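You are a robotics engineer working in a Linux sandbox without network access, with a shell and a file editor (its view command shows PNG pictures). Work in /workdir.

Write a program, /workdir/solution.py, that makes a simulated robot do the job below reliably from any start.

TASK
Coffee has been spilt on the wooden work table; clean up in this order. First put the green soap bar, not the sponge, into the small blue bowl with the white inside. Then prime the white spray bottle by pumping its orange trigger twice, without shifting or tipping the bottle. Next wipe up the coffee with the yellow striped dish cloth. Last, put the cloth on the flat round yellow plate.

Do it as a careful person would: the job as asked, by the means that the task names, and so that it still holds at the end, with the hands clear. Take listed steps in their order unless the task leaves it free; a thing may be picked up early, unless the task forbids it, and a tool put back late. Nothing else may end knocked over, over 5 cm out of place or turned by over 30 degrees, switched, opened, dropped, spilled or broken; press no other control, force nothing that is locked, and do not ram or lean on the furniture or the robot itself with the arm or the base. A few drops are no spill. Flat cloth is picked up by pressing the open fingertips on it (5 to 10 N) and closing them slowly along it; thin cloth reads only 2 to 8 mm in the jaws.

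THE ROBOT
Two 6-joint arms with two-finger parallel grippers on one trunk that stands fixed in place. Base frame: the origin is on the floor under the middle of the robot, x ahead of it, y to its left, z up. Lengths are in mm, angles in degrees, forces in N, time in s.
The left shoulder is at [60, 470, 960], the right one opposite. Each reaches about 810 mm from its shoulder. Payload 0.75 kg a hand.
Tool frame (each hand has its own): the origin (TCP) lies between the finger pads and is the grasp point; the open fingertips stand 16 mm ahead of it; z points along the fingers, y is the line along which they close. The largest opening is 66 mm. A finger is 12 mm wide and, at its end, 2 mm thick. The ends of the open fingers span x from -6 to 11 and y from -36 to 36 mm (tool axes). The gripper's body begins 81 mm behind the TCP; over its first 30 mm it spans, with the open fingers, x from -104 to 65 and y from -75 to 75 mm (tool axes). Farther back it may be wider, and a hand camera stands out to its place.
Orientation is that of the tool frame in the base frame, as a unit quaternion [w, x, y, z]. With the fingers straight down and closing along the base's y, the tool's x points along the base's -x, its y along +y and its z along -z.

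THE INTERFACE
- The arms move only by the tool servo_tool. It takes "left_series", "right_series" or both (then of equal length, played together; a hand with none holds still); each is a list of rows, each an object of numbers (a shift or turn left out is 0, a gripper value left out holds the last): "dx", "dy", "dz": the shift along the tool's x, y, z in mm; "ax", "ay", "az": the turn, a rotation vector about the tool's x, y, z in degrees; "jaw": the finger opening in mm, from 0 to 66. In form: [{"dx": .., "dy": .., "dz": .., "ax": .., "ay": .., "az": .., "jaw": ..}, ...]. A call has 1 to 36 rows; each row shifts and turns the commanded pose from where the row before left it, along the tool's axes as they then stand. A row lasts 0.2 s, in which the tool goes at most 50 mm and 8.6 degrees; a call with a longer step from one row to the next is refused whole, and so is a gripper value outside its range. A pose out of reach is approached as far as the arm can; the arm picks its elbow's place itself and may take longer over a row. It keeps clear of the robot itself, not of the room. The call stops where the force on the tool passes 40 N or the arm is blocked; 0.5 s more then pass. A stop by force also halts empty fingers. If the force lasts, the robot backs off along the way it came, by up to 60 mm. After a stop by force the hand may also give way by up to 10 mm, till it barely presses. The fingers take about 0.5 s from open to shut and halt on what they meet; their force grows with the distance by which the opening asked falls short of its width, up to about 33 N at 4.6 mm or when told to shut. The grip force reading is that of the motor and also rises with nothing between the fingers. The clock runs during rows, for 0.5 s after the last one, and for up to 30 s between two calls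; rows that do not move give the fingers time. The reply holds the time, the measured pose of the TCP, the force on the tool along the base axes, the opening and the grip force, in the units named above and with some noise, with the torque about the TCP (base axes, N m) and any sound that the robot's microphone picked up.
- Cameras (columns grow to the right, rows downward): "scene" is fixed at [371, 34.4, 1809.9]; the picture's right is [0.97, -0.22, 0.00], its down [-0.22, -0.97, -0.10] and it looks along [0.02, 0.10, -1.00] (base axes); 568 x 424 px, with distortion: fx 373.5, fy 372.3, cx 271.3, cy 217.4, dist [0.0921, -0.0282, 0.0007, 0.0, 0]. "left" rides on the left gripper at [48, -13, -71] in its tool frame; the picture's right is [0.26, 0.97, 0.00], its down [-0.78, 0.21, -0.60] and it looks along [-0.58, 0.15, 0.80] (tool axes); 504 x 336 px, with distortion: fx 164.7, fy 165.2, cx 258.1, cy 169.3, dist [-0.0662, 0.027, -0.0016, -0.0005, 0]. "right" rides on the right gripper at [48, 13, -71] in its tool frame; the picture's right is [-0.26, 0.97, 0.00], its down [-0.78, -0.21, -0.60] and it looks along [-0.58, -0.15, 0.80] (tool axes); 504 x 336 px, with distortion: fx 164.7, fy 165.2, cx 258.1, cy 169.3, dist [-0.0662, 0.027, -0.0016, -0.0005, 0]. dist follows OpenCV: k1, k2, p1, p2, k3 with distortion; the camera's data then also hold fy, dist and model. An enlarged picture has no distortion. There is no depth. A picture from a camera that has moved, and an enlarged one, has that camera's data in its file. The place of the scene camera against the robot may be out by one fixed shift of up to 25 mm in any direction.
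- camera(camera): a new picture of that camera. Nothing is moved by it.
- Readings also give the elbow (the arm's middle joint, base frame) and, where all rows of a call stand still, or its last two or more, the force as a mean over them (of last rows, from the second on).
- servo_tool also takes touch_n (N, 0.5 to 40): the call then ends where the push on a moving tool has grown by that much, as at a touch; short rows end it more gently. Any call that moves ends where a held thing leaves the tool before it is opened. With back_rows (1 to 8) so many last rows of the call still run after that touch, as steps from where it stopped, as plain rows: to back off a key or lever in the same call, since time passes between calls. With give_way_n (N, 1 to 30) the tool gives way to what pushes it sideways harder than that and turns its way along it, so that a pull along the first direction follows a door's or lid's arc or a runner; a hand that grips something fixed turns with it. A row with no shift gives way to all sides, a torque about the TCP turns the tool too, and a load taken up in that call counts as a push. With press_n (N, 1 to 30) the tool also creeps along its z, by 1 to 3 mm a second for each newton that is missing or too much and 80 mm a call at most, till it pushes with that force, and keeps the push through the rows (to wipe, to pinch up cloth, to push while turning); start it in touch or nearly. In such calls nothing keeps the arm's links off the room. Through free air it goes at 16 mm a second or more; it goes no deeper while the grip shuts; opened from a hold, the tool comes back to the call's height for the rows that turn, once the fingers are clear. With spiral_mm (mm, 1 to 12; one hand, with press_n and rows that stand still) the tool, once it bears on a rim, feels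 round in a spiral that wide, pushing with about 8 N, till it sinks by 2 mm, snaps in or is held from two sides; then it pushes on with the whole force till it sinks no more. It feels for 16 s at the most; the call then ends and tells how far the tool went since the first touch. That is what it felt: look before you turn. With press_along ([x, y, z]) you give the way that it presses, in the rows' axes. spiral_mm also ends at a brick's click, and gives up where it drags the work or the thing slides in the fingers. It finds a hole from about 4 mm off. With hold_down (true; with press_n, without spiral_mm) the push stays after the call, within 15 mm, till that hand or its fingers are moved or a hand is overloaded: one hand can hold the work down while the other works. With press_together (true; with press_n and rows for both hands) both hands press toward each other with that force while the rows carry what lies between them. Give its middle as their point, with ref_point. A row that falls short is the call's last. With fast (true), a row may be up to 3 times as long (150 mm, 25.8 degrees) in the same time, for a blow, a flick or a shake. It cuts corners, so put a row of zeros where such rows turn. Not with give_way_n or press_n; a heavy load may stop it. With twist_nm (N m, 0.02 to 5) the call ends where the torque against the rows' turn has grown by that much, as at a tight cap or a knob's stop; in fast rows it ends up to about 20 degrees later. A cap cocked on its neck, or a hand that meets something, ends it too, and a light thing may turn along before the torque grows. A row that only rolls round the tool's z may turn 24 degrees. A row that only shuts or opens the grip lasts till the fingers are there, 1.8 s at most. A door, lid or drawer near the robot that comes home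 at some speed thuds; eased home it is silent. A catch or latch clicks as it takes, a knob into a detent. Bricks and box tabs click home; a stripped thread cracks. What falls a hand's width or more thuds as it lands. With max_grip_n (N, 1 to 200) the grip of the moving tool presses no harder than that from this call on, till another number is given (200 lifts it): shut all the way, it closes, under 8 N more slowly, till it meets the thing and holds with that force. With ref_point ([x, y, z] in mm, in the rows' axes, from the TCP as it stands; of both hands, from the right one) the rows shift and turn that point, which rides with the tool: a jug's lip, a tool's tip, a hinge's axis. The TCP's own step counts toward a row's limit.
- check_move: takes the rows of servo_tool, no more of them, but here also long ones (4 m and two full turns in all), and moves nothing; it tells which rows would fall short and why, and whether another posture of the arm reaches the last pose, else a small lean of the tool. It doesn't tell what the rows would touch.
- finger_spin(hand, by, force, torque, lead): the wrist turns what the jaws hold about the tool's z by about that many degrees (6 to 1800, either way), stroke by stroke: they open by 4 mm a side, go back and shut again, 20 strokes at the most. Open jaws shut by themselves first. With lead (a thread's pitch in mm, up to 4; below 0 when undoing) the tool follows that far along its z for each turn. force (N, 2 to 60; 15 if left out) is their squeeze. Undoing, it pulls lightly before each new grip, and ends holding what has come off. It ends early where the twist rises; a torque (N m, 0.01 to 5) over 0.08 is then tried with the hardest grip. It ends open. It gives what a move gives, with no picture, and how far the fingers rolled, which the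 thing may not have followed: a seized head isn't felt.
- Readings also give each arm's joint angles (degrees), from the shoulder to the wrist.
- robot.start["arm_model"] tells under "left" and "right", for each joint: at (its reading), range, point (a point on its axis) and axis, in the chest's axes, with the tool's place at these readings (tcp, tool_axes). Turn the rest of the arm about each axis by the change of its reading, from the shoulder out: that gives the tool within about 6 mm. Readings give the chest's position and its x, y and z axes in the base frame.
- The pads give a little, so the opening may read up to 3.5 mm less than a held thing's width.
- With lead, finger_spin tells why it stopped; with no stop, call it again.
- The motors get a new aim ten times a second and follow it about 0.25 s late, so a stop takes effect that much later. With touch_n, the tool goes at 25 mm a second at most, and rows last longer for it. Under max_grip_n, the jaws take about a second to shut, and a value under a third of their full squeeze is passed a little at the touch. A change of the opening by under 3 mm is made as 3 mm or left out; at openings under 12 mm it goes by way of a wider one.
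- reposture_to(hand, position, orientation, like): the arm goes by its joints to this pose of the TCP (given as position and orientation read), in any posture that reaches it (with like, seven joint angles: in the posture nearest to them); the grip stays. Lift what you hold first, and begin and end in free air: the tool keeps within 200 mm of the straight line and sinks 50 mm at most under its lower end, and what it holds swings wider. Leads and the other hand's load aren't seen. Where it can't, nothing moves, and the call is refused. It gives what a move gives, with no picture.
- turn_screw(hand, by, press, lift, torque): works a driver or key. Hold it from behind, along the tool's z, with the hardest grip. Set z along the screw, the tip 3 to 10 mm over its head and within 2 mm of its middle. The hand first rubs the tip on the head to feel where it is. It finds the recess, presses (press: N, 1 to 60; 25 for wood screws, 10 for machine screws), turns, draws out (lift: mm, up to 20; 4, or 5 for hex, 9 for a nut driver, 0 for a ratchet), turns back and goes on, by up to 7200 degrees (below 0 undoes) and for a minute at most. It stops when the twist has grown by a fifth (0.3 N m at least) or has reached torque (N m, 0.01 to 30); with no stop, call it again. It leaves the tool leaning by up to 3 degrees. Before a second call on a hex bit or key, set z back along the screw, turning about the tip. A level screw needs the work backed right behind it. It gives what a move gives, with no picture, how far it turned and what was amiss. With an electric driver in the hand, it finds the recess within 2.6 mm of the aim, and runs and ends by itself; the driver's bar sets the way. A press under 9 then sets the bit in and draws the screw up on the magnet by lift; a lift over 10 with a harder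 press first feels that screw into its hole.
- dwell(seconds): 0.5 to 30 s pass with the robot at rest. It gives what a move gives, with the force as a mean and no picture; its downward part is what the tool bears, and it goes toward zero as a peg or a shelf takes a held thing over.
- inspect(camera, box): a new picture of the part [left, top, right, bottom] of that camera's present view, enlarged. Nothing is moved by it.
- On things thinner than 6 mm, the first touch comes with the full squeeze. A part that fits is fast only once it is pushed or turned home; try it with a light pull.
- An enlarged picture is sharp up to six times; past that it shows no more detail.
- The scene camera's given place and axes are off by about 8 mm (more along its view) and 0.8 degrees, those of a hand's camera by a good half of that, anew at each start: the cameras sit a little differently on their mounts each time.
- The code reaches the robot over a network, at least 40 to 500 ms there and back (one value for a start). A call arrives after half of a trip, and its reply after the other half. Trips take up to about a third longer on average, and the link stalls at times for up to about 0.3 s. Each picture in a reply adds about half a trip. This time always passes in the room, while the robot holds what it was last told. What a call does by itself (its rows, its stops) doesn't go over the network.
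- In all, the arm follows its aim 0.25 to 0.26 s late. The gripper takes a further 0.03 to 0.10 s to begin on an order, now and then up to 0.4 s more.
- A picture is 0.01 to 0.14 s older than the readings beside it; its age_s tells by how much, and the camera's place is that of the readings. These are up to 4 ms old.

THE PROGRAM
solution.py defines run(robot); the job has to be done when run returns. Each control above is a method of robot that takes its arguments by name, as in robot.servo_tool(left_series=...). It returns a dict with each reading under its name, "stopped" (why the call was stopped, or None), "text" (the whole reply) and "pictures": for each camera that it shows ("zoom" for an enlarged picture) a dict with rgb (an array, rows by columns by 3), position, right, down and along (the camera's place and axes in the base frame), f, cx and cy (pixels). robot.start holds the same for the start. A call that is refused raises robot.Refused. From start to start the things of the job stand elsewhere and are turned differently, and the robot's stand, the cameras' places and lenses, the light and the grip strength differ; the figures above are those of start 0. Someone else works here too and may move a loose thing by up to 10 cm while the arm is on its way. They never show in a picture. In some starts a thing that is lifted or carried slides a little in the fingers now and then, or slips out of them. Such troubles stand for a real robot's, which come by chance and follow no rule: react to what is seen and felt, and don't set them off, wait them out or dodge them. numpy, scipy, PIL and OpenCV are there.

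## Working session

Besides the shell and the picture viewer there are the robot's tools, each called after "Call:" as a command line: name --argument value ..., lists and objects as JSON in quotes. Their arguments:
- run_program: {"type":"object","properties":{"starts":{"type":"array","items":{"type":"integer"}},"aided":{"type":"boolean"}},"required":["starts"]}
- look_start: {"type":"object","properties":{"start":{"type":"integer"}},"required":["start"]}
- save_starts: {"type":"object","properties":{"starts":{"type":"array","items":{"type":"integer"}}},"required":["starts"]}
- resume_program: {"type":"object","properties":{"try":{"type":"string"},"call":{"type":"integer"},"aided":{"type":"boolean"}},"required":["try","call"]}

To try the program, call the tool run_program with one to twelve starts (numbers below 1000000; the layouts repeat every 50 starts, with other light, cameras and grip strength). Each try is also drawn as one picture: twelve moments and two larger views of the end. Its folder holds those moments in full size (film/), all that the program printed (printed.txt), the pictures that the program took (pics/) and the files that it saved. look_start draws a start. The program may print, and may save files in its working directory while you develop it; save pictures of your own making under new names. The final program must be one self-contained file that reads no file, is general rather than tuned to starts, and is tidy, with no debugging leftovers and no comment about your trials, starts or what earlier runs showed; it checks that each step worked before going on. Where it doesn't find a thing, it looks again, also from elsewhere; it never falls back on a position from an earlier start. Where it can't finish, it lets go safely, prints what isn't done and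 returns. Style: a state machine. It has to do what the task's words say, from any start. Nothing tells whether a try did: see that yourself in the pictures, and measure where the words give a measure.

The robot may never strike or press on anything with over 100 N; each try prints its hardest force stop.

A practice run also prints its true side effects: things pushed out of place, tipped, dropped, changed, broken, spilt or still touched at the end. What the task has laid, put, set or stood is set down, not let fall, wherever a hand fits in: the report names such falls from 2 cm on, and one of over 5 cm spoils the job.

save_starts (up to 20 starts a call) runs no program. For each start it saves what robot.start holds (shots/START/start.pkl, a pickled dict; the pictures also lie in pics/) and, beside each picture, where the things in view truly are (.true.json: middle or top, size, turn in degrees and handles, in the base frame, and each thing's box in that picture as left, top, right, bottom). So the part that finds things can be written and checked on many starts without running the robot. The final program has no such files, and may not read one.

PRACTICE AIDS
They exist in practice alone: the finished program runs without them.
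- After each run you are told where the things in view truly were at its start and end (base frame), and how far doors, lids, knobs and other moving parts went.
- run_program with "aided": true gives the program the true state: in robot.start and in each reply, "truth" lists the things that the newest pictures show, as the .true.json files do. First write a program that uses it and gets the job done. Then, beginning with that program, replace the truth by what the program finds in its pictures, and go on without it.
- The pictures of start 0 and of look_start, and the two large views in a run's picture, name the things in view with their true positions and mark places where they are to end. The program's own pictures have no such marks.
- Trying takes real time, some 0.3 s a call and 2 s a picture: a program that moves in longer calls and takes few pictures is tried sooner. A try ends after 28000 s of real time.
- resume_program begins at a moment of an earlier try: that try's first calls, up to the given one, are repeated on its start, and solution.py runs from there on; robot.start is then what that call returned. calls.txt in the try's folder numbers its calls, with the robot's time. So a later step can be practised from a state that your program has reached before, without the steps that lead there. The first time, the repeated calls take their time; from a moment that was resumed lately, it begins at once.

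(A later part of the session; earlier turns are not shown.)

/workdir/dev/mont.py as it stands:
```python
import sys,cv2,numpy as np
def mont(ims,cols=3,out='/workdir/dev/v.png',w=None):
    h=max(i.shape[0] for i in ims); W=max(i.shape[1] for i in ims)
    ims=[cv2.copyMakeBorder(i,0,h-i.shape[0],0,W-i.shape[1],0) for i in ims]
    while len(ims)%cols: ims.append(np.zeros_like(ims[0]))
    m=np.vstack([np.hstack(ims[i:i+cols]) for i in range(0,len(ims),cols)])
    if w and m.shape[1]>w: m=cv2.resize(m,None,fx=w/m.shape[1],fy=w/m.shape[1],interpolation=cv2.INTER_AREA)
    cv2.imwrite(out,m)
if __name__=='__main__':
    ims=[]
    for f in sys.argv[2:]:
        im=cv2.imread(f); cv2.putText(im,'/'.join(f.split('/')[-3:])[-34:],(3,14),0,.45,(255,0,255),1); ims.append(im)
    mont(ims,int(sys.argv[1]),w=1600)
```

```bash
cd /workdir && cat src/p4_job.py
```

```text
# ---------------------------------------------------------------- the job

class Job:
    """The state machine: each state does one step, checks it and returns the next state."""

    STEPS = {'soap': 'putting the soap into the bowl', 'bottle': 'pumping the trigger twice',
             'spill': 'wiping up the coffee', 'cloth': 'putting the cloth on the plate'}

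    def __init__(self, robot):
        self.robot = robot
        self.left, self.right = Arm(robot, 'left'), Arm(robot, 'right')
        self.table = self.overview = self.surveyed = self.holder = None
        self.things, self.done, self.pumps, self.wipes = {}, set(), 0, 0

    # Looking

    def scene(self):
        return View(self.robot.camera(camera='scene')['pictures']['scene'], self.overview and self.overview.white)

    def close_up(self, place, half):
        pixels = self.overview.project(place + ring(half * 1.2))
        corners = np.clip([pixels.min(0), pixels.max(0)], 0, self.overview.rgb.shape[1::-1])
        reply = self.robot.inspect(camera='scene', box=corners.astype(int).ravel().tolist())
        return View(reply['pictures']['zoom'], self.overview.white)

    def other_views(self):
        """Further views of the table for as long as more are wanted: from above, then from the hands."""
        yield self.scene()
        for arm, y in ((self.left, 400), (self.left, 170), (self.right, -120)):
            lookout = np.array([310.0, y, TABLE + 230])
            self.travel(arm, lookout, stance(arm.heading_to(level(WORK_MIDDLE + [0, y - 110, 0], 0)), 10))
            view = arm.look(self.table)
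            self.park(arm)
            yield view

    def support(self, place):
        """The height of what a thing at this place lies on."""
        if apart(place, self.things['bowl'].place) < BOWL_RADIUS - 15:
            return BOWL_SEAT
        return PLATE_FLOOR if apart(place, self.things['plate'].place) < PLATE_RADIUS - 10 else TABLE

    # Planning and travelling

    def margin(self, arm, place, axes):
        """By how much a pose is out of reach or too near the bottle or the bowl; zero if it is good."""
        points = place + HAND @ axes.T
        gaps = [np.maximum(apart(points, self.things[name].place) - radius, points[:, 2] - top).min() - 10
                for name, radius, top in (('bottle', BOTTLE_RADIUS, BOTTLE_TOP), ('bowl', BOWL_RADIUS, BOWL_RIM))
                if name in self.things]
        return min(0, arm.spare_reach(place, axes), *gaps)

    def choose(self, arm, poses):
        """The first good one of these poses, else the nearest to being good."""
        place, axes = max(poses, key=lambda pose: self.margin(arm, *pose))
        if self.margin(arm, place, axes) < -12:
            raise Trouble(f'the {arm.name} hand cannot get there')
        return place, axes

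    def travel(self, arm, place, axes, step=30):
        """Goes straight if that way is clear, else by a bend toward the robot."""
        start, turn = arm.place, spin_of(arm.axes.T @ axes)

        def way(bend, share):
            point = start + share * (place - start) - [bend * (1 - abs(2 * share - 1)), 0, 0]
            return point, arm.axes @ spun(share * turn)

        bend = max((0, 40, 80, 130, 190), key=lambda bend: min(
            self.margin(arm, *way(bend, share)) for share in np.linspace(0.15, 0.85, 11)))
        if bend:
            arm.move(*way(bend, 0.5), step)
        arm.move(place, axes, step)

    def park(self, arm):
        place = np.array([170, arm.shoulder[1] / 2, TABLE + 160])
        if apart(arm.place, place) < 30:
            return
        if arm.place[2] < place[2] - 40:
            arm.move_by((place[2] - 20 - arm.place[2]) * (UP - 0.5 * level(arm.axes[:, 2], 0)), 25)
        axes = stance(arm.heading_to(place), 0)
        if arm.axes[2, 0] > 0.5:
            self.roll_over(arm, level(arm.place - 30 * arm.axes[:, 2], TABLE + 240), arm.axes[:, 2])
        self.travel(arm, place, axes)

    def roll_over(self, arm, place, along):
        """Halfway between a hand that points down and a level one with its camera on top."""
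        way = 1 if wrap(azimuth(along) - arm.heading_to(place)) > 0 else -1
        self.travel(arm, place, stance(azimuth(along), 90) @ spun(90 * way * UP))

    def lay_down(self, arm, place, axes):
        """Lowers what the hand holds from a little above this pose until it rests, lets go and withdraws."""
        for height in (40, 28, 18):
            arm.trim(place + height * UP, axes)
        arm.touch_down(4.5, place[2] - 30)
        arm.set_jaw(OPEN)
        arm.rest = None
        arm.move_by(-30 * axes[:, 2] + 90 * UP)

    # States

    def begin(self):
        for arm in (self.left, self.right):
            self.park(arm)
            arm.set_jaw(OPEN)
        self.overview = self.scene()
        self.table = TableMap(self.overview)
        return self.survey

    def survey(self):
        """Finds the things with both hands out of the way, and picks the first step that is still to do."""
        if self.table is None:
            return self.begin
        for arm in (self.left, self.right):
            self.park(arm)
        finders = {'plate': find_plate, 'bowl': find_bowl, 'bottle': find_bottle, 'cloth': find_cloth,
                   'soap': lambda view: find_soap(view, PLATE_FLOOR + SOAP_HEIGHT)}
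        if 'spill' not in self.things:
            finders['spill'] = find_spill
        self.surveyed = self.scene()
        for view in itertools.chain([self.surveyed], self.other_views()):
            seen = {name: finder(view) for name, finder in finders.items()}
            self.things.update({name: thing for name, thing in seen.items() if thing})
            finders = {name: finders[name] for name, thing in seen.items() if not thing}
            if not finders:
                break
        else:
            raise Trouble('not to be seen: ' + ', '.join(finders))
        self.done -= {'soap', 'cloth'}
        if self.support(self.things['soap'].place) != BOWL_SEAT:
            return self.take_soap
        self.done.add('soap')
        if 'bottle' not in self.done:
            return self.prime
        on_plate = np.mean(apart(self.things['cloth'].points, self.things['plate'].place) < PLATE_RADIUS)
        if 'spill' not in self.done or on_plate < 0.7:
            return self.take_cloth
        self.done.add('cloth')
        return None

    def soap_grip(self):
        """Across the soap's narrow side, leaning as little as the reach to it and to the bowl allows."""
        arm, soap, bowl = self.left, self.things['soap'], self.things['bowl']
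        radial = arm.heading_to(soap.place) - 30
        heading = radial + wrap(soap.yaw - radial, 180)
        above_bowl = level(bowl.place, BOWL_RIM + 55)
        tilts = [tilt for tilt in (15, 22, 29, 36)
                 if arm.spare_reach(above_bowl, stance(arm.heading_to(above_bowl), tilt)) > 0] or [43]
        tip = level(soap.place + 10 * bearing(heading), self.support(soap.place) + 12)
        return self.choose(arm, [pose_of(tip, heading + flip, tilt) for flip in (0, 180) for tilt in tilts])

    def take_soap(self):
        arm = self.left
        place, axes = self.soap_grip()
        self.travel(arm, place - 115 * axes[:, 2], axes)
        for back in (75, 50, 32, 20):
            before = self.things['soap']
            soap = find_soap(arm.look(self.table), self.support(before.place) + SOAP_HEIGHT, before.place, 160)
            if not soap:
                raise Trouble('the soap is no longer there')
            self.things['soap'] = soap
            if apart(soap.place, before.place) > 25:
                arm.move_by(-back / 2 * axes[:, 2] + 20 * UP)
                return self.take_soap
            place, axes = self.soap_grip()
            arm.trim(place - back * axes[:, 2], axes)
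        for back in (10, 0):
            arm.trim(place - back * axes[:, 2], axes)
        arm.set_jaw(0)
        arm.rest = place, axes
        arm.move_by(55 * UP)
        if not 25 < arm.opening < 62:
            raise Trouble('the soap is not in the fingers')
        return self.put_soap

    def put_soap(self):
        arm = self.left
        taken_place, taken_axes = arm.rest
        tilt = np.degrees(np.arccos(-taken_axes[2, 2]))
        grip_height = taken_place[2] - self.support(taken_place)
        bowl = self.things['bowl']
        above = level(bowl.place, BOWL_RIM + 30 + grip_height)
        above, axes = self.choose(arm, [(above, stance(arm.heading_to(above) + swing, tilt + more))
                                        for more in (0, 7, 14) for swing in (-15, 0, -30, 15, -45, 30, -60, 45)])
        if arm.place[2] < above[2]:
            arm.move(level(arm.place, above[2] + 8), arm.axes, 15)
        self.travel(arm, above + 5 * UP, axes, 20)
        view = arm.look(self.table)
        seen = find_bowl(view, near=bowl.place, half=120, least=0.15)
        if not seen:
            raise Trouble('the bowl is no longer there')
        self.things['bowl'] = seen
        if apart(seen.place, bowl.place) > 25:
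            return self.put_soap
        soap = find_soap(view, arm.place[2] - grip_height + SOAP_HEIGHT, arm.place, 80)
        hold = arm.place - soap.place if soap else np.zeros(3)
        self.lay_down(arm, level(seen.place + hold, BOWL_SEAT + grip_height), axes)
        return self.survey

    def prime(self):
        """Pinches the trigger against the collar from the side, so that no force is left to push the bottle."""
        arm, bottle = self.left, self.things['bottle']
        side = 1 if bearing(bottle.yaw + 90) @ (bottle.place - level([0, 300], TABLE)) > 0 else -1
        forward, along = bearing(bottle.yaw), side * bearing(bottle.yaw + 90)
        axes, shape = stance(azimuth(along), 90) @ spun(180 * UP), head_shape(side)
        head = Thing(level(bottle.place, COLLAR), bottle.yaw)

        def goal(back):
            return head.place + 15 * forward - 8 * UP - back * along

        self.roll_over(arm, goal(185) + 40 * UP, along)
        arm.move(goal(150), axes)
        fine = (((4, 8, 4, 0), (1, 2, 1, 1)), ((1.5, 3, 1.5, 0), (0.25, 0.5, 0.25, 1)))
        for reach, backs in ((24, (90, 65, 50)), (8, (42, 35)), (4, (29, 23, 16, 10, 5))):
            head, score = shape.fit(arm.look(self.table), head, ((reach, reach, reach, 0), 2), *fine)
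            if score < 0.4:
                raise Trouble('the head of the bottle is not where it was')
            for back in backs:
                (arm.move if back == backs[0] and reach == 24 else arm.trim)(goal(back), axes)
        if abs((arm.place - goal(5)) @ forward) > 3:
            raise Trouble('the fingers are not round the trigger')
        while self.pumps < 2:
            self.pump(arm, side)
        self.done.add('bottle')
        self.back_out(arm)
        return self.survey

    def pump(self, arm, side):
        """One stroke; the wrist swings along so that the finger behind the collar stays where it is."""
        def swing(distance, jaw):
            return row((0, -side * distance, 0), (np.degrees(side * distance / WRIST_TO_TCP), 0, 0), jaw=jaw)

        reply = arm.play([swing(2, 60), swing(2, 55), swing(2, 50), swing(2, 45), swing(0, 0), row(), row()])
        pumped = 'click' in str(reply.get('heard')) or 41 < arm.opening < 46
        self.pumps += pumped
        arm.play([swing(0, 48), swing(-2, 52), swing(-2, 56), swing(-2, 60), swing(-2, OPEN), row(), row()])
        if not pumped:
            raise Trouble('the trigger did not go all the way')

    def back_out(self, arm):
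        along = bearing(azimuth(arm.axes[:, 2]))
        arm.move_by(-9 * bearing(arm.heading_to(arm.place)) + 10 * UP)
        arm.move_by(-45 * along, 8)
        arm.move_by(-100 * along + 20 * UP, 25)

    def cloth_grips(self, arm):
        """Poses for pinching the middle of the cloth's widest part."""
        cloth = self.things['cloth']
        inner = cloth.points[cloth.depths > min(40, 0.7 * cloth.depths.max())]
        middle = inner[apart(inner, cloth.place).argmin()]
        tip = level(middle, self.support(middle) + 4)
        radial = arm.heading_to(tip)
        return [pose_of(tip, heading, tilt) for tilt in (25, 32, 39)
                for heading in (0, radial, radial - 30, radial + 30, radial - 60)]

    def take_cloth(self):
        arms = (self.left, self.right) if 'spill' in self.done else (self.right, self.left)
        arm = max(arms, key=lambda arm: max(self.margin(arm, *pose) for pose in self.cloth_grips(arm)))
        place, axes = self.choose(arm, self.cloth_grips(arm))
        self.travel(arm, place - 115 * axes[:, 2], axes)
        for back in (65, 40, 28):
            arm.look(self.table)
            arm.trim(place - back * axes[:, 2], axes)
        if cloth_has_moved(self.surveyed, self.scene(), self.things['cloth']):
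            return self.survey
        arm.look(self.table)
        arm.trim(place + 14 * UP, axes)
        arm.touch_down(12, place[2] - 25)
        arm.set_jaw(*np.linspace(62, 0, 16))
        if arm.opening < 1:
            raise Trouble('the cloth is not in the fingers')
        self.holder, arm.rest = arm, (arm.place, axes)
        return self.carry_cloth if 'spill' in self.done else self.wipe

    def slide(self, arm, spot):
        """Slides the cloth along the table to a spot, or as near to it as the hand can get."""
        rest_place, rest_axes = arm.rest
        tip = level(spot, (rest_place + TCP_TO_TIP * rest_axes[:, 2])[2] - 8)
        heading = arm.heading_to(tip)
        arm.move(*self.choose(arm, [pose_of(tip - short * bearing(heading), heading, tilt)
                                    for short in range(0, 160, 8) for tilt in (30, 35, 40, 45)]), 10)
        if arm.opening < 1:
            raise Trouble('the cloth has slipped out')

    def wipe(self):
        """Rubs to and fro in three lanes, draws the cloth aside and looks at what is left."""
        arm, spill = self.holder, self.things['spill']
        way = np.array([0, -np.sign(arm.shoulder[1]), 0])
        middle = spill.place
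        for _ in range(3):
            for lane, end in itertools.product((0, -28, 28), (-55, 40, -55)):
                self.slide(arm, middle + [lane, 0, 0] + end * way)
            self.slide(arm, spill.place - 165 * way)
            remains = find_remains(self.close_up(spill.place, 110), spill)
            if len(remains) < 0.01 * len(spill.points):
                break
            middle = remains.mean(0)
        if len(remains) > 0.08 * len(spill.points):
            raise Trouble('coffee is left on the table')
        self.done.add('spill')
        return self.carry_cloth

    def carry_cloth(self):
        arm = self.holder
        arm.move_by(-70 * arm.axes[:, 2] + 90 * UP)
        if arm.opening < 1:
            raise Trouble('the cloth has slipped out')
        return self.put_cloth if arm is self.left else self.hand_over

    def hand_over(self):
        """The right hand holds the cloth up, and the left one takes the fold that stands out of those fingers."""
        giver, taker, axes = self.right, self.left, stance(-90, 65)
        folds = np.array([[0, 27, 15], [0, 26, -5], [0, -5, -40]])

        def margin(tip):
            return min(self.margin(giver, *pose_of(tip, 90, 45)),
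                       *(self.margin(taker, tip + folds[0] - back * axes[:, 2], axes) for back in (0, 50, 100)))

        xs = self.things['spill'].place[0] - np.arange(70, 200, 15)
        tip = max(lattice(xs, [-40, -20, -60, 0, -80], [TABLE + 180]), key=margin)
        self.travel(giver, *pose_of(tip, 90, 45), 20)
        giver.look(self.table)
        tip = giver.place + TCP_TO_TIP * giver.axes[:, 2]
        self.travel(taker, tip + folds[0] - 100 * axes[:, 2], stance(-90, 45))
        taker.look(self.table)
        for fold in folds:
            taker.move(tip + fold - 70 * axes[:, 2], axes)
            for back in (35, 12, 0):
                taker.trim(tip + fold - back * axes[:, 2], axes)
                taker.look(self.table)
            taker.set_jaw(0)
            taker.look(self.table)
            if taker.opening > 1:
                break
            taker.set_jaw(OPEN)
        else:
            raise Trouble('the cloth did not get into the left hand')
        self.holder, taker.rest, giver.rest = taker, self.plate_pose(), None
        giver.set_jaw(OPEN)
        giver.move_by(-60 * giver.axes[:, 2] - [0, 40, 0])
        self.park(giver)
        if taker.opening < 1:
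            raise Trouble('the cloth has slipped out')
        return self.put_cloth

    def plate_pose(self):
        tip = level(self.things['plate'].place, PLATE_FLOOR + 10)
        radial = self.left.heading_to(tip)
        return self.choose(self.left, [pose_of(tip, radial + swing, tilt)
                                       for tilt in (25, 35, 45) for swing in (-40, -20, -60, 0, 20)])

    def put_cloth(self):
        arm = self.left
        place, axes = self.plate_pose()
        self.travel(arm, level(place, TABLE + 200), axes, 20)
        before = self.things['plate']
        plate = find_plate(arm.look(self.table), near=before.place, half=120, least=0.15)
        if not plate:
            raise Trouble('the plate is no longer there')
        self.things['plate'] = plate
        if apart(plate.place, before.place) > 25:
            return self.put_cloth
        place, axes = self.plate_pose()
        arm.move(place + 55 * UP, axes, 10)
        self.lay_down(arm, place, axes)
        return self.survey

    def recover(self):
        """Frees the empty hands and sets down what is still held."""
        for arm in (self.left, self.right):
            if arm.rest is None or arm.opening < 1:
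                arm.rest = None
                arm.set_jaw(OPEN)
                if arm.axes[2, 0] > 0.5 and apart(arm.place, self.things['bottle'].place) < 130:
                    self.back_out(arm)
                self.park(arm)
        for arm in (self.left, self.right):
            if arm.rest:
                place, axes = arm.rest
                if apart(arm.place, place) > 30:
                    self.travel(arm, level(place, max(arm.place[2], place[2] + 45)), axes, 20)
                self.lay_down(arm, place, axes)
        return self.survey


def run(robot):
    job = Job(robot)
    state, visits, troubles = job.begin, Counter(), 0
    while state:
        visits[state.__name__] += 1
        try:
            if visits[state.__name__] > 8 and state not in (job.survey, job.recover):
                raise Trouble('tried too often')
            following = state()
        except (Trouble, robot.Refused) as trouble:
            print(f'{state.__name__}: {trouble}')
            troubles += 1
            following = job.recover if troubles <= MOST_TROUBLES + 2 else None
        state = None if troubles > MOST_TROUBLES and following == job.survey else following
    undone = [text for step, text in Job.STEPS.items() if step not in job.done]
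    print('Not done: ' + '; '.join(undone) if undone else 'All done.')
```

```bash
cd /workdir && ls runs | tail -20; grep -v "truth\|find_\|bottle \[" runs/016_start0/log.txt | cut -c1-190 | tail -85
```

```text
002_start1
004_start1
005_start0
006_start2
007_start2
008_start0
009_start2
010_start2
011_start0
012_start0
012_start12
012_start33
013_start0
014_start0
015_start0
016_start0
017_start0
018_start0
019_start0
  84.6 #49 l prime/trim P=[ 561.5  160.7 1062.5] e=[-0.5  1.9  1.3] F=[-12.  14.   1.] q=[  47   24   96 -115   55  -48] j=66.1 
  85.8 #50 l prime/trim P=[ 565.3  160.1 1063.1] e=[-1.9  1.6  1.4] F=[-14.  13.   2.] q=[  47   24   96 -116   55  -48] j=66.1 
  85.8    look v10  shift=[ 9.9  8.7 -0.7] twist=[ 0.4 -1.6  3.6] P=[ 567.6  160.9 1063. ] level=-0.2 mount=[ 37.9  -9.7 -65. ] 0.91 white=[246. 254. 255.]
  85.8    fit [ 604.2  176.5 1070.8] -89.0 0.73
  88.7 #52 l prime/trim P=[ 576.   162.5 1062.3] e=[-1.4  3.1  1. ] F=[-12.  13.   1.] q=[  46   25   94 -116   55  -48] j=66.1 
  89.9 #53 l prime/trim P=[ 582.7  160.8 1063.5] e=[-0.2  2.8  1.7] F=[-13.  13.   1.] q=[  46   26   93 -117   54  -48] j=66.1 
  91.2 #54 l prime/trim P=[ 587.6  160.9 1061.5] e=[-1.1  2.5  0.5] F=[-14.  12.   1.] q=[  45   27   92 -117   53  -48] j=66.1 
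  92.4 #55 l prime/trim P=[ 594.1  160.7 1062.5] e=[-1.5  1.9  0.2] F=[-14.  12.   1.] q=[  45   28   91 -117   53  -49] j=66.1 
  93.6 #56 l prime/trim P=[ 598.9  160.7 1062.9] e=[-2.2  1.1  0.4] F=[-16.  13.   1.] q=[  44   28   90 -117   52  -49] j=66.1 
  95.8 #57 l prime/pump P=[ 600.6  167.7 1062.4] e=[-0.3  0.2  0.3] F=[-8. 10.  0.] q=[  44   28   89 -115   53  -51] j=46.5  heard=click
  98.0 #58 l prime/pump P=[ 600.4  160.  1062.7] e=[-0.7  0.4  0.2] F=[-4.  1.  1.] q=[  44   28   89 -116   52  -49] j=65.8 
 100.2 #59 l prime/pump P=[ 600.7  166.9 1062.2] e=[-0.3 -0.6  0.1] F=[-6.  7.  2.] q=[  44   28   89 -115   53  -51] j=46.5  heard=click
 102.4 #60 l prime/pump P=[ 600.7  159.3 1062.9] e=[-0.5 -0.3  0.3] F=[-3.  2.  2.] q=[  44   28   89 -117   52  -49] j=65.8 
 103.6 #61 l prime/back_out/move_by P=[ 598.7  160.1 1055.7] e=[  5.3  -3.9 -16.9] F=[ 15. -14.  -5.] q=[  44   28   90 -117   52  -49] j=65.8 
 105.8 #62 l prime/back_out/move_by P=[ 553.5  160.5 1056.4] e=[  5.1  -2.8 -16.2] F=[ 15. -13.  -5.] q=[  48   23   99 -116   56  -48] j=65.5 
 107.8 #63 l prime/back_out/move_by P=[ 452.2  159.2 1082.1] e=[  3.8  -2.6 -10.5] F=[ 10. -15.  -4.] q=[  60   12  112 -108   66  -50] j=65.5 
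 111.5 #64 l survey/park/roll_over/travel/move P=[ 424.1  156.  1087.8] e=[  1.9  -2.8 -12.2] F=[ 4. -6. -7.] q=[  65   10  112 -102   70   35] j=65.5 
 115.3 #65 l survey/park/travel/move P=[ 170.   232.  1017.5] e=[ 0.  -3.  -2.5] F=[  5. -14.   4.] q=[ 68 -16 115  -1  83   7] j=65.5 
 115.3    scene v11
 120.0 #67 r take_cloth/travel/move P=[ 459.6 -113.9  987.7] e=[-4.9  2.1  4.6] F=[-12. -14.  -3.] q=[ 48  24  74 -19  66  53] j=66.1 
 120.0    look v12  shift=[9.  9.8 6.6] twist=[ 1.6 -3.9 -4. ] P=[ 468.6 -104.1  994.3] level=-3.0 mount=[ 53.7  16.8 -72.4] 1.00 white=[217. 212. 208.]
 123.8 #69 r take_cloth/trim P=[ 488.6 -117.8  944.1] e=[-1.8  0.3 10.9] F=[2. 3. 5.] q=[ 44  28  77 -16  59  54] j=66.1 
 123.8    look v13  shift=[9.9 9.7 4.4] twist=[ 1.5 -3.6 -4.5] P=[ 489.5 -117.9  941.9] level=-0.0 mount=[ 53.7  16.8 -72.4] 1.00 white=[215. 200. 191.]
 126.9 #71 r take_cloth/trim P=[ 495.1 -116.7  909.1] e=[-2.9 -0.4  4.9] F=[-9. -8.  2.] q=[ 44  31  77 -16  57  55] j=66.1 
 126.9    look v14  shift=[ 9.9 11.   4. ] twist=[ 1.9 -3.5 -4.4] P=[ 495.1 -115.4  908.7] level=-1.0 mount=[ 53.7  16.8 -72.4] 1.00 white=[217. 200. 190.]
 129.5 #73 r take_cloth/trim P=[ 502.1 -114.4  907. ] e=[-2.   1.2  7.7] F=[-1.  0.  5.] q=[ 43  32  77 -16  55  55] j=66.1 
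 129.5    scene v15
 129.5    look v16  shift=[ 9.5 10.4  3.7] twist=[ 1.5 -3.3 -4.8] P=[ 501.7 -115.   906.7] level=0.8 mount=[ 53.7  16.8 -72.4] 1.00 white=[219. 201. 191.]
 132.9 #76 r take_cloth/trim P=[ 510.7 -116.4  889.7] e=[-4.4  0.8  4.5] F=[-13. -11.   2.] q=[ 43  34  76 -16  54  55] j=66.1 
 134.2 #77 r take_cloth/touch_down/move_by P=[ 511.9 -115.3  888.5] e=[-3.2  1.9  6.3] F=[-9. -7.  2.] q=[ 42  34  76 -16  54  54] j=66.1 
 135.6 #78 r take_cloth/touch_down/move_by P=[ 513.1 -114.8  887. ] e=[-2.   2.4  7.8] F=[-3. -2.  5.] q=[ 42  35  76 -16  53  54] j=66.1 
 136.8 #79 r take_cloth/touch_down/move_by P=[ 513.9 -114.4  884. ] e=[-1.2  2.8  7.8] F=[1. 3. 6.] q=[ 42  35  76 -17  53  54] j=66.1 
 138.0 #80 r take_cloth/touch_down/move_by P=[ 514.5 -114.   882.9] e=[-0.6  3.2  9.7] F=[-0.  0.  7.] q=[ 42  35  76 -17  52  55] j=66.1 
 139.2 #81 r take_cloth/touch_down/move_by P=[ 515.5 -113.6  882.6] e=[ 0.4  3.6 12.4] F=[-1. -0.  9.] q=[ 42  35  76 -17  52  55] j=66.1 
 140.6 #82 r take_cloth/touch_down/move_by P=[ 516.6 -113.1  882.6] e=[ 1.5  4.1 15.4] F=[ 2.  2. 11.] q=[ 42  35  76 -17  52  55] j=66.1 
 141.8 #83 r take_cloth/touch_down/move_by P=[ 517.2 -112.9  882.8] e=[ 2.1  4.3 18.6] F=[ 2.  3. 13.] q=[ 42  35  76 -17  51  55] j=66.1 
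 143.0 #84 r take_cloth/touch_down/move_by P=[ 517.7 -112.7  882.7] e=[ 2.6  4.5 21.5] F=[ 1.  2. 14.] q=[ 42  35  76 -17  51  55] j=66.1 
 149.1 #85 r take_cloth/set_jaw P=[ 520.2 -114.   882.2] e=[ 5.1  3.2 21. ] F=[-2. -3. 12.] q=[ 42  35  76 -18  50  55] j=3.5 
 152.3 #86 r wipe/slide/move P=[535.4 -20.6 887. ] e=[ 3.1  0.1 13.5] F=[-14. -14.   5.] q=[43 45 58  3 48  2] j=2.8 
 155.4 #87 r wipe/slide/move P=[537.3  68.7 888.1] e=[ 6.7 -2.5 17.2] F=[-14. -18.   8.] q=[48 53 48  4 36  2] j=2.8 
 158.4 #88 r wipe/slide/move P=[530.   -7.4 886.9] e=[-2.3 13.3 13.4] F=[11. 17.  6.] q=[44 46 57  4 48  2] j=2.8 
 160.0 #89 r wipe/slide/move P=[514.2 -20.6 886.7] e=[ 9.8  0.3 13.2] F=[20. 15. 10.] q=[44 41 66  3 44  2] j=2.8 
 163.0 #90 r wipe/slide/move P=[510.4  68.7 887.8] e=[ 6.9 -3.1 15.9] F=[ -6. -11.   6.] q=[50 51 50  3 41  2] j=2.8 
 166.0 #91 r wipe/slide/move P=[502.9  -7.4 886.8] e=[-1.5 13.5 13.3] F=[11. 18.  7.] q=[46 41 66  3 44  2] j=2.8 
 168.2 #92 r wipe/slide/move P=[557.6 -13.3 886.9] e=[-2.5  7.2 13.4] F=[-22. -17.   2.] q=[42 51 47  3 54  2] j=2.8 
 171.1 #93 r wipe/slide/move P=[560.4  63.2 887.7] e=[ 7.5 -2.4 16.8] F=[-15. -18.   7.] q=[46 57 41  3 39  2] j=2.8 
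 173.9 #94 r wipe/slide/move P=[556.5  -6.5 887. ] e=[-3.6 14.  13.5] F=[-9. -3.  4.] q=[42 52 46  3 54  3] j=2.8 
 177.3 #95 r wipe/slide/move P=[ 532.7 -118.3  885.9] e=[ 1.1 11.5 12.4] F=[14. 15. 10.] q=[36 32 84  4 36  1] j=2.8 
 177.3    close_up v17
 181.1 #97 r carry_cloth/move_by P=[ 500.9 -152.1 1003.2] e=[ -1.4   0.3 -19.8] F=[ 1.  1. -9.] q=[34 18 81  3 56  2] j=2.8 
 183.9 #98 r hand_over/travel/move P=[ 455.1  -54.1 1054.5] e=[ 1.9 -2.5  2.9] F=[-17. -12.  -6.] q=[ 35  24  68  38  67 -59] j=2.8 
 183.9    look v18  shift=[ 3.9  9.5 -7.9] twist=[ 2.1  3.3 -3.7] P=[ 449.5  -55.  1042.9] level=0.6 mount=[ 53.7  16.8 -72.4] 1.00 white=[252. 247. 244.]
 189.2 #100 l hand_over/travel/move P=[ 446.8   75.3 1085.4] e=[-2.9  2.5 -2. ] F=[-17.  10.  -8.] q=[ 36  21  67  36  68 -57] j=65.5 
 189.2    look v19  shift=[9.7 6.9 7.4] twist=[-0.4 -1.7  3.2] P=[ 446.6   73.5 1093.5] level=0.3 mount=[ 37.9  -9.7 -65. ] 0.91 white=[255. 255. 241.]
 192.9 #102 l hand_over/move P=[ 448.3   46.5 1079.8] e=[-1.4  0.9  5.1] F=[ 1. -1.  6.] q=[ 34  21  80  65  56 -83] j=65.5 
 194.3 #103 l hand_over/trim P=[ 449.1   18.  1053.5] e=[-2.   5.  -1.4] F=[-16.  12.  -2.] q=[ 36  25  78  66  52 -82] j=65.5 
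 194.3    look v20  shift=[9.2 4.1 5.9] twist=[-1.6 -0.8  3.2] P=[ 448.6   15.2 1052. ] level=-0.4 mount=[ 37.9  -9.7 -65. ] 0.91 white=[252. 255. 235.]
 197.1 #105 l hand_over/trim P=[ 450.2   -7.7 1050. ] e=[-1.5  4.2 -1.5] F=[-17.  15.  -2.] q=[ 38  29  74  67  52 -82] j=65.5 
 197.1    look v21  shift=[11.   6.5  4.1] twist=[-1.3 -1.   3.5] P=[ 452.    -5.3 1048.2] level=0.0 mount=[ 37.9  -9.7 -65. ] 0.91 white=[238. 233. 229.]
 199.3 #107 l hand_over/trim P=[ 450.6  -18.2 1046.1] e=[-0.7  3.8 -0.6] F=[-18.  15.  -2.] q=[ 39  30  71  66  52 -80] j=65.5 
 199.3    look v22  shift=[11.5  4.7  2.9] twist=[-1.4 -0.9  3.5] P=[ 451.1  -20.  1044.9] level=-0.0 mount=[ 37.9  -9.7 -65. ] 0.91 white=[216. 211. 211.]
 202.5 #109 l hand_over/set_jaw P=[ 451.3  -20.  1044.3] e=[-0.5  3.8 -1.2] F=[-15.  13.  -0.] q=[ 39  31  71  65  52 -80] j=2.8 
 202.5    look v23  shift=[12.1  8.3  3.7] twist=[-0.9 -1.4  3.5] P=[ 451.9  -16.4 1045.1] level=0.1 mount=[ 37.9  -9.7 -65. ] 0.91 white=[221. 216. 217.]
 205.6 #111 r hand_over/set_jaw P=[ 449.4  -54.  1042.4] e=[ 1.8 -1.5  2.4] F=[-0.  0.  3.] q=[ 35  24  68  38  67 -59] j=66.1 
 207.8 #112 r hand_over/move_by P=[ 426.   -84.4 1043.4] e=[0. 0. 0.] F=[-7. -4. -2.] q=[ 33  21  73  39  74 -63] j=66.1 STOP stopped in row 8 (right hand): the force on the tool passed its 
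 209.4 #113 r recover/set_jaw P=[ 426.5  -84.9 1043.7] e=[ 0.5 -0.5  0.3] F=[-9. -6. -5.] q=[ 33  21  72  39  74 -63] j=66.1 
 212.5 #114 r recover/park/travel/move P=[ 171.  -230.1 1016.6] e=[ 1.   4.9 -3.4] F=[ 6. 11.  2.] q=[ 64 -22 119   2  79   3] j=66.1 
 215.7 #115 l recover/travel/move P=[ 447.4  187.2 1039.6] e=[ 0.1  1.7 -5.5] F=[16. -8. -0.] q=[ 25   5  99  42  54 -61] j=2.8 
 219.0 #116 l recover/travel/move P=[ 518.8  390.1 1048.5] e=[-3.8  2.8  3.4] F=[-18.   0.  -6.] q=[  3   8  86  20  71 -49] j=2.8 
 221.3 #117 l recover/lay_down/trim P=[530.  389.9 942.6] e=[ 3.5  5.3 13.2] F=[3. 1. 7.] q=[  4  14  98  22  53 -55] j=2.8 
 222.7 #118 l recover/lay_down/trim P=[521.9 386.  920. ] e=[ 2.8  4.  12.4] F=[3. 1. 7.] q=[  4  15 102  23  50 -57] j=2.8 
 223.9 #119 l recover/lay_down/trim P=[523.3 385.5 911. ] e=[ 3.5  2.1 12.5] F=[ 4. -0.  7.] q=[  4  16 102  24  48 -58] j=2.8 
 225.1 #120 l recover/lay_down/touch_down/move_by P=[524.1 385.7 907.2] e=[ 4.3  2.3 11.7] F=[ 2. -0.  8.] q=[  4  16 102  24  48 -58] j=2.8 
 226.3 #121 l recover/lay_down/touch_down/move_by P=[524.4 385.5 905.8] e=[ 4.6  2.1 13.3] F=[ 3. -1.  9.] q=[  4  16 103  24  47 -58] j=2.8 
 227.6 #122 l recover/lay_down/touch_down/move_by P=[524.4 385.5 904. ] e=[ 4.6  2.1 14.5] F=[ 3. -1. 10.] q=[  4  17 103  25  47 -58] j=2.8 
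 228.8 #123 l recover/lay_down/touch_down/move_by P=[525.1 385.2 902.4] e=[ 5.3  1.8 15.9] F=[ 3.  0. 11.] q=[  4  17 103  25  46 -59] j=2.8 
 230.0 #124 l recover/lay_down/touch_down/move_by P=[525.1 385.3 900.1] e=[ 5.3  1.9 16.6] F=[ 3.  0. 12.] q=[  4  17 103  25  46 -59] j=2.8 
 231.2 #125 l recover/lay_down/touch_down/move_by P=[525.7 385.3 899.4] e=[ 5.9  1.9 18.9] F=[ 1.  1. 14.] q=[  4  17 103  25  46 -59] j=2.8 
 232.3 #126 l recover/lay_down/touch_down/move_by P=[526.5 384.9 898.4] e=[ 6.7  1.5 20.9] F=[ 2.  1. 16.] q=[  4  17 103  26  45 -59] j=2.4 
 233.5 #127 l recover/lay_down/touch_down/move_by P=[527.9 384.7 897.4] e=[ 8.1  1.3 22.9] F=[ 2.  1. 18.] q=[  4  17 104  26  45 -60] j=2.4 
 235.5 #128 l recover/lay_down/set_jaw P=[528.1 385.6 892.8] e=[ 8.3  2.2 18.3] F=[ 3.  1. 11.] q=[  4  18 104  26  44 -60] j=65.5 
 238.1 #129 l recover/lay_down/move_by P=[510.9 394.6 979.6] e=[ -0.9   1.4 -12.1] F=[ -1.  -1. -10.] q=[  3  10  96  20  63 -52] j=66.1 
 239.3 #130 l survey/park/move_by P=[ 508.4  397.8 1000.5] e=[ -1.2   1.3 -11.5] F=[ -1.  -1. -10.] q=[  2   9  94  20  66 -51] j=66.1 
 242.9 #131 l survey/park/travel/move P=[ 169.3  242.6 1021.4] e=[-0.7  7.6  1.4] F=[-3. 10. -8.] q=[ 67 -19 117   0  82   6] j=66.1 
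 242.9    scene v24
```

```bash
cd /workdir && cat dev/kin.py; cat dev/e8.py; cat dev/views.py
```

```text
import numpy as np, pickle
from scipy.spatial.transform import Rotation as Rot
def load(s): return pickle.load(open(f'/workdir/shots/{s}/start.pkl','rb'))
class Kin:
    def __init__(s,m,chest):
        s.at=np.array(m['at']); s.rng=np.array(m['range']); s.pt=np.array(m['point'])+chest; s.ax=np.array(m['axis'])
        s.tcp=np.array(m['tcp'])+chest; s.R=np.array(m['tool_axes']).T
    def fk(s,q):
        R=np.eye(3); t=np.zeros(3); pts=[];axs=[]
        for i in range(7):
            pts.append(R@s.pt[i]+t); axs.append(R@s.ax[i])
            n=np.linalg.norm(s.ax[i])
            if n<.5: continue
            Ri=Rot.from_rotvec(s.ax[i]/n*np.radians(q[i]-s.at[i])).as_matrix()
            t=t+R@(s.pt[i]-Ri@s.pt[i]); R=R@Ri
        return R@s.tcp+t,R@s.R,np.array(pts),np.array(axs)
if __name__=='__main__':
    np.set_printoptions(precision=1,suppress=True)
    for st in (0,9):
        d=load(st)
        for h in ('left','right'):
            k=Kin(d['arm_model'][h],np.array(d['chest position']))
            print(st,h,d[h+'_position'],d[h+'_orientation'],d[h+'_joint angles'])
            p,R,pts,axs=k.fk(np.zeros(7)); print(p,'\n',R.round(2).tolist(),'\n',pts,'\n',axs.round(2).tolist())
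    for st in range(40):
        d=load(st)
        print(st,d['left_orientation'],d['right_orientation'],d['left_joint angles'],d['right_joint angles'],d['left_opening'])
import numpy as np
def state(r):
    T={t['name']:t for t in r.get('truth') or []}
    b,t=T.get('spray bottle'),T.get('spray bottle trigger')
    return b and (b['centre'],b['yaw'],b['tilt']), t and (t['now'],t['handles'])
def sw(mm, jaw):
    return dict(ax=float(np.degrees(mm / 199.7)), dy=-float(mm), jaw=jaw)
def run(robot):
    robot.camera(camera='left')
    def do(rows, **k):
        r = robot.servo_tool(left_series=rows + [{'dx': 0.}] * 2, **k)
        print(r['left_position'], r['left_opening'], r['stopped'], r.get('heard'), state(r))
    for i in range(2):
        VARIANT
import sys,pickle; sys.path.insert(0,'/workdir/dev')
import cv2,numpy as np,glob
from mont import mont
def get(run,i):
    d=glob.glob(f'/workdir/runs/{run}*')[0]
    return pickle.load(open(f'{d}/view{int(i):03d}.pkl','rb'))
if __name__=='__main__':
    ims=[]
    for a in sys.argv[2:]:
        if ':' in a: run,a=a.split(':')
        v=get(run,a); im=v['rgb'][...,::-1].copy()
        if im.shape[1]!=504: im=cv2.resize(im,None,fx=min(504/im.shape[1],376/im.shape[0]),fy=min(504/im.shape[1],376/im.shape[0]),interpolation=cv2.INTER_AREA)
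        cv2.putText(im,f"{run}:{a} {v['tag']}",(3,14),0,.45,(255,0,255),1); ims.append(im)
    mont(ims,int(sys.argv[1]),w=1520)
```

View /workdir/start0/pics/000_scene.png

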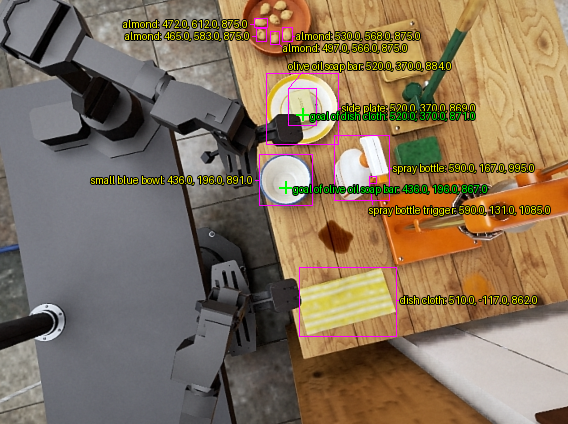

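```bash
cd /workdir && ls -lt dev | head -50; for d in runs/*; do echo "== $d: $(tail -n 2 $d/printed.txt 2>/dev/null | cut -c1-150 | tr '\n' '|')"; done
```

```text
total 36672
-rw-r--r-- 1 agent agent     589 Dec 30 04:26 e8.py
-rw-r--r-- 1 agent agent 1741011 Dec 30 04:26 v.png
-rw-r--r-- 1 agent agent    3626 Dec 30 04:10 tail.py
-rw-r--r-- 1 agent agent     883 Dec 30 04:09 t4.py
-rw-r--r-- 1 agent agent     670 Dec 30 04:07 views.py
-rw-r--r-- 1 agent agent 1672380 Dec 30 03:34 m4.png
-rw-r--r-- 1 agent agent 3759060 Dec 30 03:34 m3.png
-rw-r--r-- 1 agent agent 3806147 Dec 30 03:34 m2.png
-rw-r--r-- 1 agent agent 3682434 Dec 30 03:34 m1.png
-rw-r--r-- 1 agent agent 3812033 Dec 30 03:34 m0.png
-rw-r--r-- 1 agent agent     400 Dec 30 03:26 t3.py
-rw-r--r-- 1 agent agent    1152 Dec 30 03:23 t2.py
-rw-r--r-- 1 agent agent    2419 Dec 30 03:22 t1.py
-rw-r--r-- 1 agent agent    1019 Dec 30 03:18 b4.py
-rw-r--r-- 1 agent agent     589 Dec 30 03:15 e7.py
-rw-r--r-- 1 agent agent 2341163 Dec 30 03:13 v2.png
-rw-r--r-- 1 agent agent    1071 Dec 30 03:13 b3.py
-rw-r--r-- 1 agent agent    1658 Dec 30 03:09 e6.py
-rw-r--r-- 1 agent agent     810 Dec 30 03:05 b2.py
-rw-r--r-- 1 agent agent    2252 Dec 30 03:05 lib2.py
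-rw-r--r-- 1 agent agent    1114 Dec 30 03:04 b1.py
-rw-r--r-- 1 agent agent     864 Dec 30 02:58 e5.py
-rw-r--r-- 1 agent agent     814 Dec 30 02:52 e3.py
-rw-r--r-- 1 agent agent   11590 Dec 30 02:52 lib1.py
-rw-r--r-- 1 agent agent    1829 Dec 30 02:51 a7.py
-rw-r--r-- 1 agent agent     511 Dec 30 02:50 e4.py
-rw-r--r-- 1 agent agent     497 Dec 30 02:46 a6.py
-rw-r--r-- 1 agent agent    6853 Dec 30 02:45 mountfit.pkl
-rw-r--r-- 1 agent agent    3296 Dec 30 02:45 a5.py
-rw-r--r-- 1 agent agent     457 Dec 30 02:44 mounts.pkl
-rw-r--r-- 1 agent agent    1404 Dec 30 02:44 a4.py
-rw-r--r-- 1 agent agent     481 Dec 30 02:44 a3.py
-rw-r--r-- 1 agent agent    2806 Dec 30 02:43 reg.py
-rw-r--r-- 1 agent agent    1052 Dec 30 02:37 e2.py
-rw-r--r-- 1 agent agent    3753 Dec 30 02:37 lib0.py
-rw-r--r-- 1 agent agent     961 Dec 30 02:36 a2.py
-rw-r--r-- 1 agent agent    1285 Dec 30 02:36 vis0.py
-rw-r--r-- 1 agent agent     749 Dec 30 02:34 a1.py
-rw-r--r-- 1 agent agent     712 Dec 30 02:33 mont.py
-rw-r--r-- 1 agent agent    1120 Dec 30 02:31 e1.py
-rw-r--r-- 1 agent agent    1375 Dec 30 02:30 kin.py
-rw-r--r-- 1 agent agent 1657664 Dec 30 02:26 mont36.png
-rw-r--r-- 1 agent agent 4929077 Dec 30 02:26 mont24.png
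-rw-r--r-- 1 agent agent 5045326 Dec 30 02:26 mont12.png
-rw-r--r-- 1 agent agent 4926815 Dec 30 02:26 mont0.png
-rw-r--r-- 1 agent agent    1196 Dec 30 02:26 tab.py
== runs/002_start1: 
== runs/004_start1: chest position: [-0.0, 0.1, 960.0]|chest axes: [[1.0, 0.0, 0.0], [0.0, 1.0, 0.0], [0.0, 0.0, 1.0]]|
== runs/005_start0:   38.7 l H p=[ 441.7  151.2 1070.9] e=[ 1.7 -1.8 -9.1] rot=[0.6 0.6 0.2] F=[ 6.3 -7.8 -4.9] q=[  60.   12.  112. -107.   66.  -53.] jaw=66.1 g=0.0 |  40.5 l H p=[ 516.7  155.1 1080.9] e=[-3.3  2.1  0.9] rot=[-0.4  0.2  0.4] F=[-11.2  12.1   0. ] q=[  51.   17.  102. -111.   57.  -54.] jaw=66.1 g=0|
== runs/006_start2:   23.7 r lift p=[ 510.3 -164.2  982.3] e=[ 0.3  2.8 92.3] rot=[ 0.4  0.4 -0.1] F=[-19.4 -13.2  -7.9] q=[34. 43. 39.  0. 98.  0.] jaw=0.0 g=25.8 |{'name': 'dish cloth', 'centre': [498.0, -144.0, 862.0], 'corners': [[605.0, -200.0, 861.0], [606.0, -91.0, 861.0], [386.0, -99.0, 861.0], [396.0, -20|
== runs/007_start2:   35.6 r  P=[ 527.5 -162.5 1008.6] e=[-39.4 117.4 -11.6] rot=[ 1.5  1.7 10.8] F=[-21.8 -14.4  -8.5] q=[ 34.  44.  33.  -2. 101.  -6.] jaw=0.0 g=25.8  |{'name': 'dish cloth', 'centre': [548.0, -248.0, 860.0], 'corners': [[658.0, -202.0, 861.0], [442.0, -189.0, 861.0], [435.0, -297.0, 855.0], [655.0, -|
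== runs/008_start0:   13.5 l  P=[ 416.9  153.1 1256.6] e=[-3.1  3.1  6.6] rot=[-0.1 -0.6 -0.2] F=[2.6 0.2 8.7] q=[ 28. -10.  92.  57.  42. -60.] jaw=66.1 g=0.1 |  16.0 l  P=[ 304.6  147.4 1287.9] e=[  4.6  -2.6 -12.1] rot=[1.1 1.1 0.4] F=[ 1.7  0.  -9.1] q=[ 38. -17.  85.  36.  60. -37.] jaw=66.1 g=0.1 |
== runs/009_start2:   35.6 r  P=[ 514.6 -162.5  961.3] e=[ -3.    0.6 -18.1] rot=[-0.7  1.9 -0.3] F=[ 1.   0.5 -8. ] q=[ 39.  29.  69. -15.  70.  36.] jaw=3.4 g=32.6 |{'name': 'dish cloth', 'centre': [508.0, -163.0, 920.0], 'corners': [[587.0, -201.0, 885.0], [585.0, -149.0, 896.0], [445.0, -149.0, 891.0], [431.0, -|
== runs/010_start2:   43.6 r slide P=[ 521.6 -127.   879.9] e=[-1.4  9.9  9.3] rot=[ 1.3 -0.3  0.3] F=[12.3 10.9  5.8] q=[ 35.  27.  97.  20.  17. -33.] jaw=3.4 g=33.0 |{'name': 'dish cloth', 'centre': [522.0, -130.0, 870.0], 'corners': [[617.0, -82.0, 863.0], [559.0, -31.0, 861.0], [420.0, -171.0, 861.0], [507.0, -23|
== runs/011_start0:   62.3 l  P=[ 546.8  163.1 1068.5] e=[  5.7  -1.6 -18.2] rot=[0.5 1.5 0.3] F=[ 16.3 -14.7  -7.4] q=[  48.   20.  100. -115.   54.  -52.] jaw=65.8 g=0.|       out ([550.0, 176.0, 997.0], 89.0, 13) (-0.0, [[531.0, 129.0, 1078.0]])|
== runs/012_start0:    err [-25.7  -2.  -20.3]|       out ([591.0, 162.0, 995.0], 94.0, 0) (-0.0, [[594.0, 118.0, 1080.0]])|
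== runs/012_start12:                  ~~~~~~~~~~~~~~~~~~~~~~~~~~~~~^^^^^^^^^^|TypeError: 'NoneType' object is not subscriptable|
== runs/012_start33:                  ~~~~~~~~~~~~~~~~~~~~~~~~~~~~~^^^^^^^^^^|TypeError: 'NoneType' object is not subscriptable|
== runs/013_start0: [591.6, 151.5, 1062.1] 65.8 0.1 None None|        ([590.0, 165.0, 995.0], 94.0, 0) (-0.0, [[593.0, 122.0, 1080.0]])|
== runs/014_start0: prime: tried too often|Not done: pumping the trigger twice; wiping up the coffee; putting the cloth on the plate|
== runs/015_start0: take_cloth: tried too often|Not done: putting the cloth on the plate|
== runs/016_start0: hand_over: stopped in row 8 (right hand): the force on the tool passed its limit at 40 N (the readings are from after the stop); the commanded pose is|All done.|
== runs/017_start0: [590.7, 159.9, 1062.5] 46.2 None click (([591.0, 165.0, 996.0], 95.0, 1), (20.0, [[593.0, 133.0, 1079.0]]))|[590.7, 150.9, 1062.5] 66.1 None None (([592.0, 163.0, 995.0], 94.0, 0), (-0.0, [[595.0, 120.0, 1080.0]]))|
== runs/018_start0: [593.8, 160.8, 1050.6] 26.9 None None (([589.0, 160.0, 995.0], 93.0, 0), (-0.0, [[591.0, 117.0, 1080.0]]))|[594.1, 154.3, 1052.5] 65.5 None None (([588.0, 151.0, 996.0], 95.0, 2), (-0.0, [[592.0, 104.0, 1080.0]]))|
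== runs/019_start0: [590.7, 159.8, 1063.4] 46.5 None click (([592.0, 165.0, 996.0], 94.0, 1), (20.0, [[594.0, 133.0, 1079.0]]))|[590.5, 153.2, 1063.7] 65.8 None None (([591.0, 164.0, 995.0], 94.0, 1), (-0.0, [[594.0, 121.0, 1081.0]]))|
```

```bash
cd /workdir && grep -n -i "relay\|hand_over\|handover\|smear" dev/*.py | cut -c1-160 | head -20; cat dev/t4.py | head -30; cat dev/t1.py
```

```text
import sys; sys.path.insert(0,'/workdir/dev')
from t1 import *
from views import get
def view(run,i):
    d=get(run,i); L=d['lens']
    return View(dict(rgb=d['rgb'],position=d['origin'],right=d['axes'][:,0],down=d['axes'][:,1],along=d['axes'][:,2],f=L[0,0],fy=L[1,1],cx=L[0,2],cy=L[1,2],dist=d['dist']),d['white'])
if __name__=='__main__':
    run=sys.argv[1]; c=np.array([530,30,860.]); ims=[]
    def top(i): v=view(run,i); return Overhead(v,TABLE,c,170,.7).of(v.rgb).astype(np.float32)
    a=top(sys.argv[2]); ims.append(a[...,::-1].astype(np.uint8))
    for i in sys.argv[3:]:
        b=top(i); g=np.median((b+5)/(a+5),axis=(0,1)); r=cv2.GaussianBlur((b+5)/(a+5)/g,(0,0),1.5)
        print(i,g,np.percentile(r,[5,10,25,50],axis=(0,1)).round(2).tolist())
        ims+= [b[...,::-1].astype(np.uint8),np.clip(128+(r-1)*500,0,255).astype(np.uint8)[...,::-1]]
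    mont(ims,3,w=1460)
import sys,json,glob,time; sys.path.insert(0,'/workdir/dev')
exec(open('/workdir/src/p1_base.py').read()+open('/workdir/src/p2_vision.py').read())
from mont import mont
from kin import load
np.set_printoptions(precision=1, suppress=True, linewidth=170)
def pic(path):
    d=json.load(open(path[:-4]+'.json')); d['rgb']=cv2.imread(path)[...,::-1].copy(); return d
_fit=Shape.fit; SC=[]
def fit(*a):
    r=_fit(*a); SC.append(round(float(r[1]),2)); return r
Shape.fit=fit
def draw(v,things,tag=''):
    im=v.rgb[...,::-1].copy()
    def poly(P,c): cv2.polylines(im,[(v.project(P)*8).astype(np.int32)],True,c,1,cv2.LINE_AA,3)
    for k,t in things.items():
        if t is None: continue
        if k=='plate': poly(t.place+ring(90),(255,0,255))
        if k=='bowl': poly(t.place+ring(60),(0,0,255))
        if k=='soap': poly(t.place+np.array([[40,27.5,0],[40,-27.5,0],[-40,-27.5,0],[-40,27.5,0]])@spun(t.yaw*UP).T,(255,0,0))
        if k=='bottle': poly(t.place+np.array([[58,0,262],[46,13,270],[-35,13,270],[-35,-13,270],[46,-13,270]])@spun(t.yaw*UP).T,(255,0,0)); poly(t.place+ring(52,0,squash=.55)@spun(t.yaw*UP).T,(255,0,0))
        if k in('cloth','spill'):
            for u in v.project(t.points[t.depths<3]).astype(int): cv2.circle(im,tuple(u.tolist()),0,(255,255,0))
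    cv2.putText(im,tag,(3,14),0,.5,(255,0,255),2)
    return im
def everything(v):
    return dict(plate=find_plate(v),bowl=find_bowl(v),bottle=find_bottle(v),soap=find_soap(v,900),cloth=find_cloth(v),spill=find_spill(v))
if __name__=='__main__':
    ims=[]
    for s in range(40):
        v=View(load(s)['pictures']['scene']); SC.clear(); t0=time.time()
        T={t['name']:t for t in json.load(open(glob.glob(f'/workdir/shots/{s}/pics/*scene.true.json')[0]))['things']}
        c=np.array(T['side plate']['centre']); F=everything(v)
        ref=dict(plate=c,bowl=np.array(T.get('small blue bowl',{'centre':c})['centre']),bottle=c+[70,-200,0],soap=c,cloth=c+[-10,-487,0],spill=c+[10,-330,0])
        z=PLATE.fit(v,F['plate'],((16,16,48,0),(2,2,6,1)),((2,2,8,0),(.5,.5,1,1)))[0].place[2]-PLATE_RIM if F['plate'] else 0
        print(s,SC,'z',z,*[f"{k}={'NONE' if t is None else (t.place-ref[k])[:2].round()}{round(t.yaw) if t and k in('soap','bottle') else ''}" for k,t in F.items()],'%.1fs'%(time.time()-t0))
        ims.append(draw(v,F,str(s)))
    pickle=None
    for i in range(0,40,9): mont(ims[i:i+9],3,out=f'/workdir/dev/m{i//9}.png')
```

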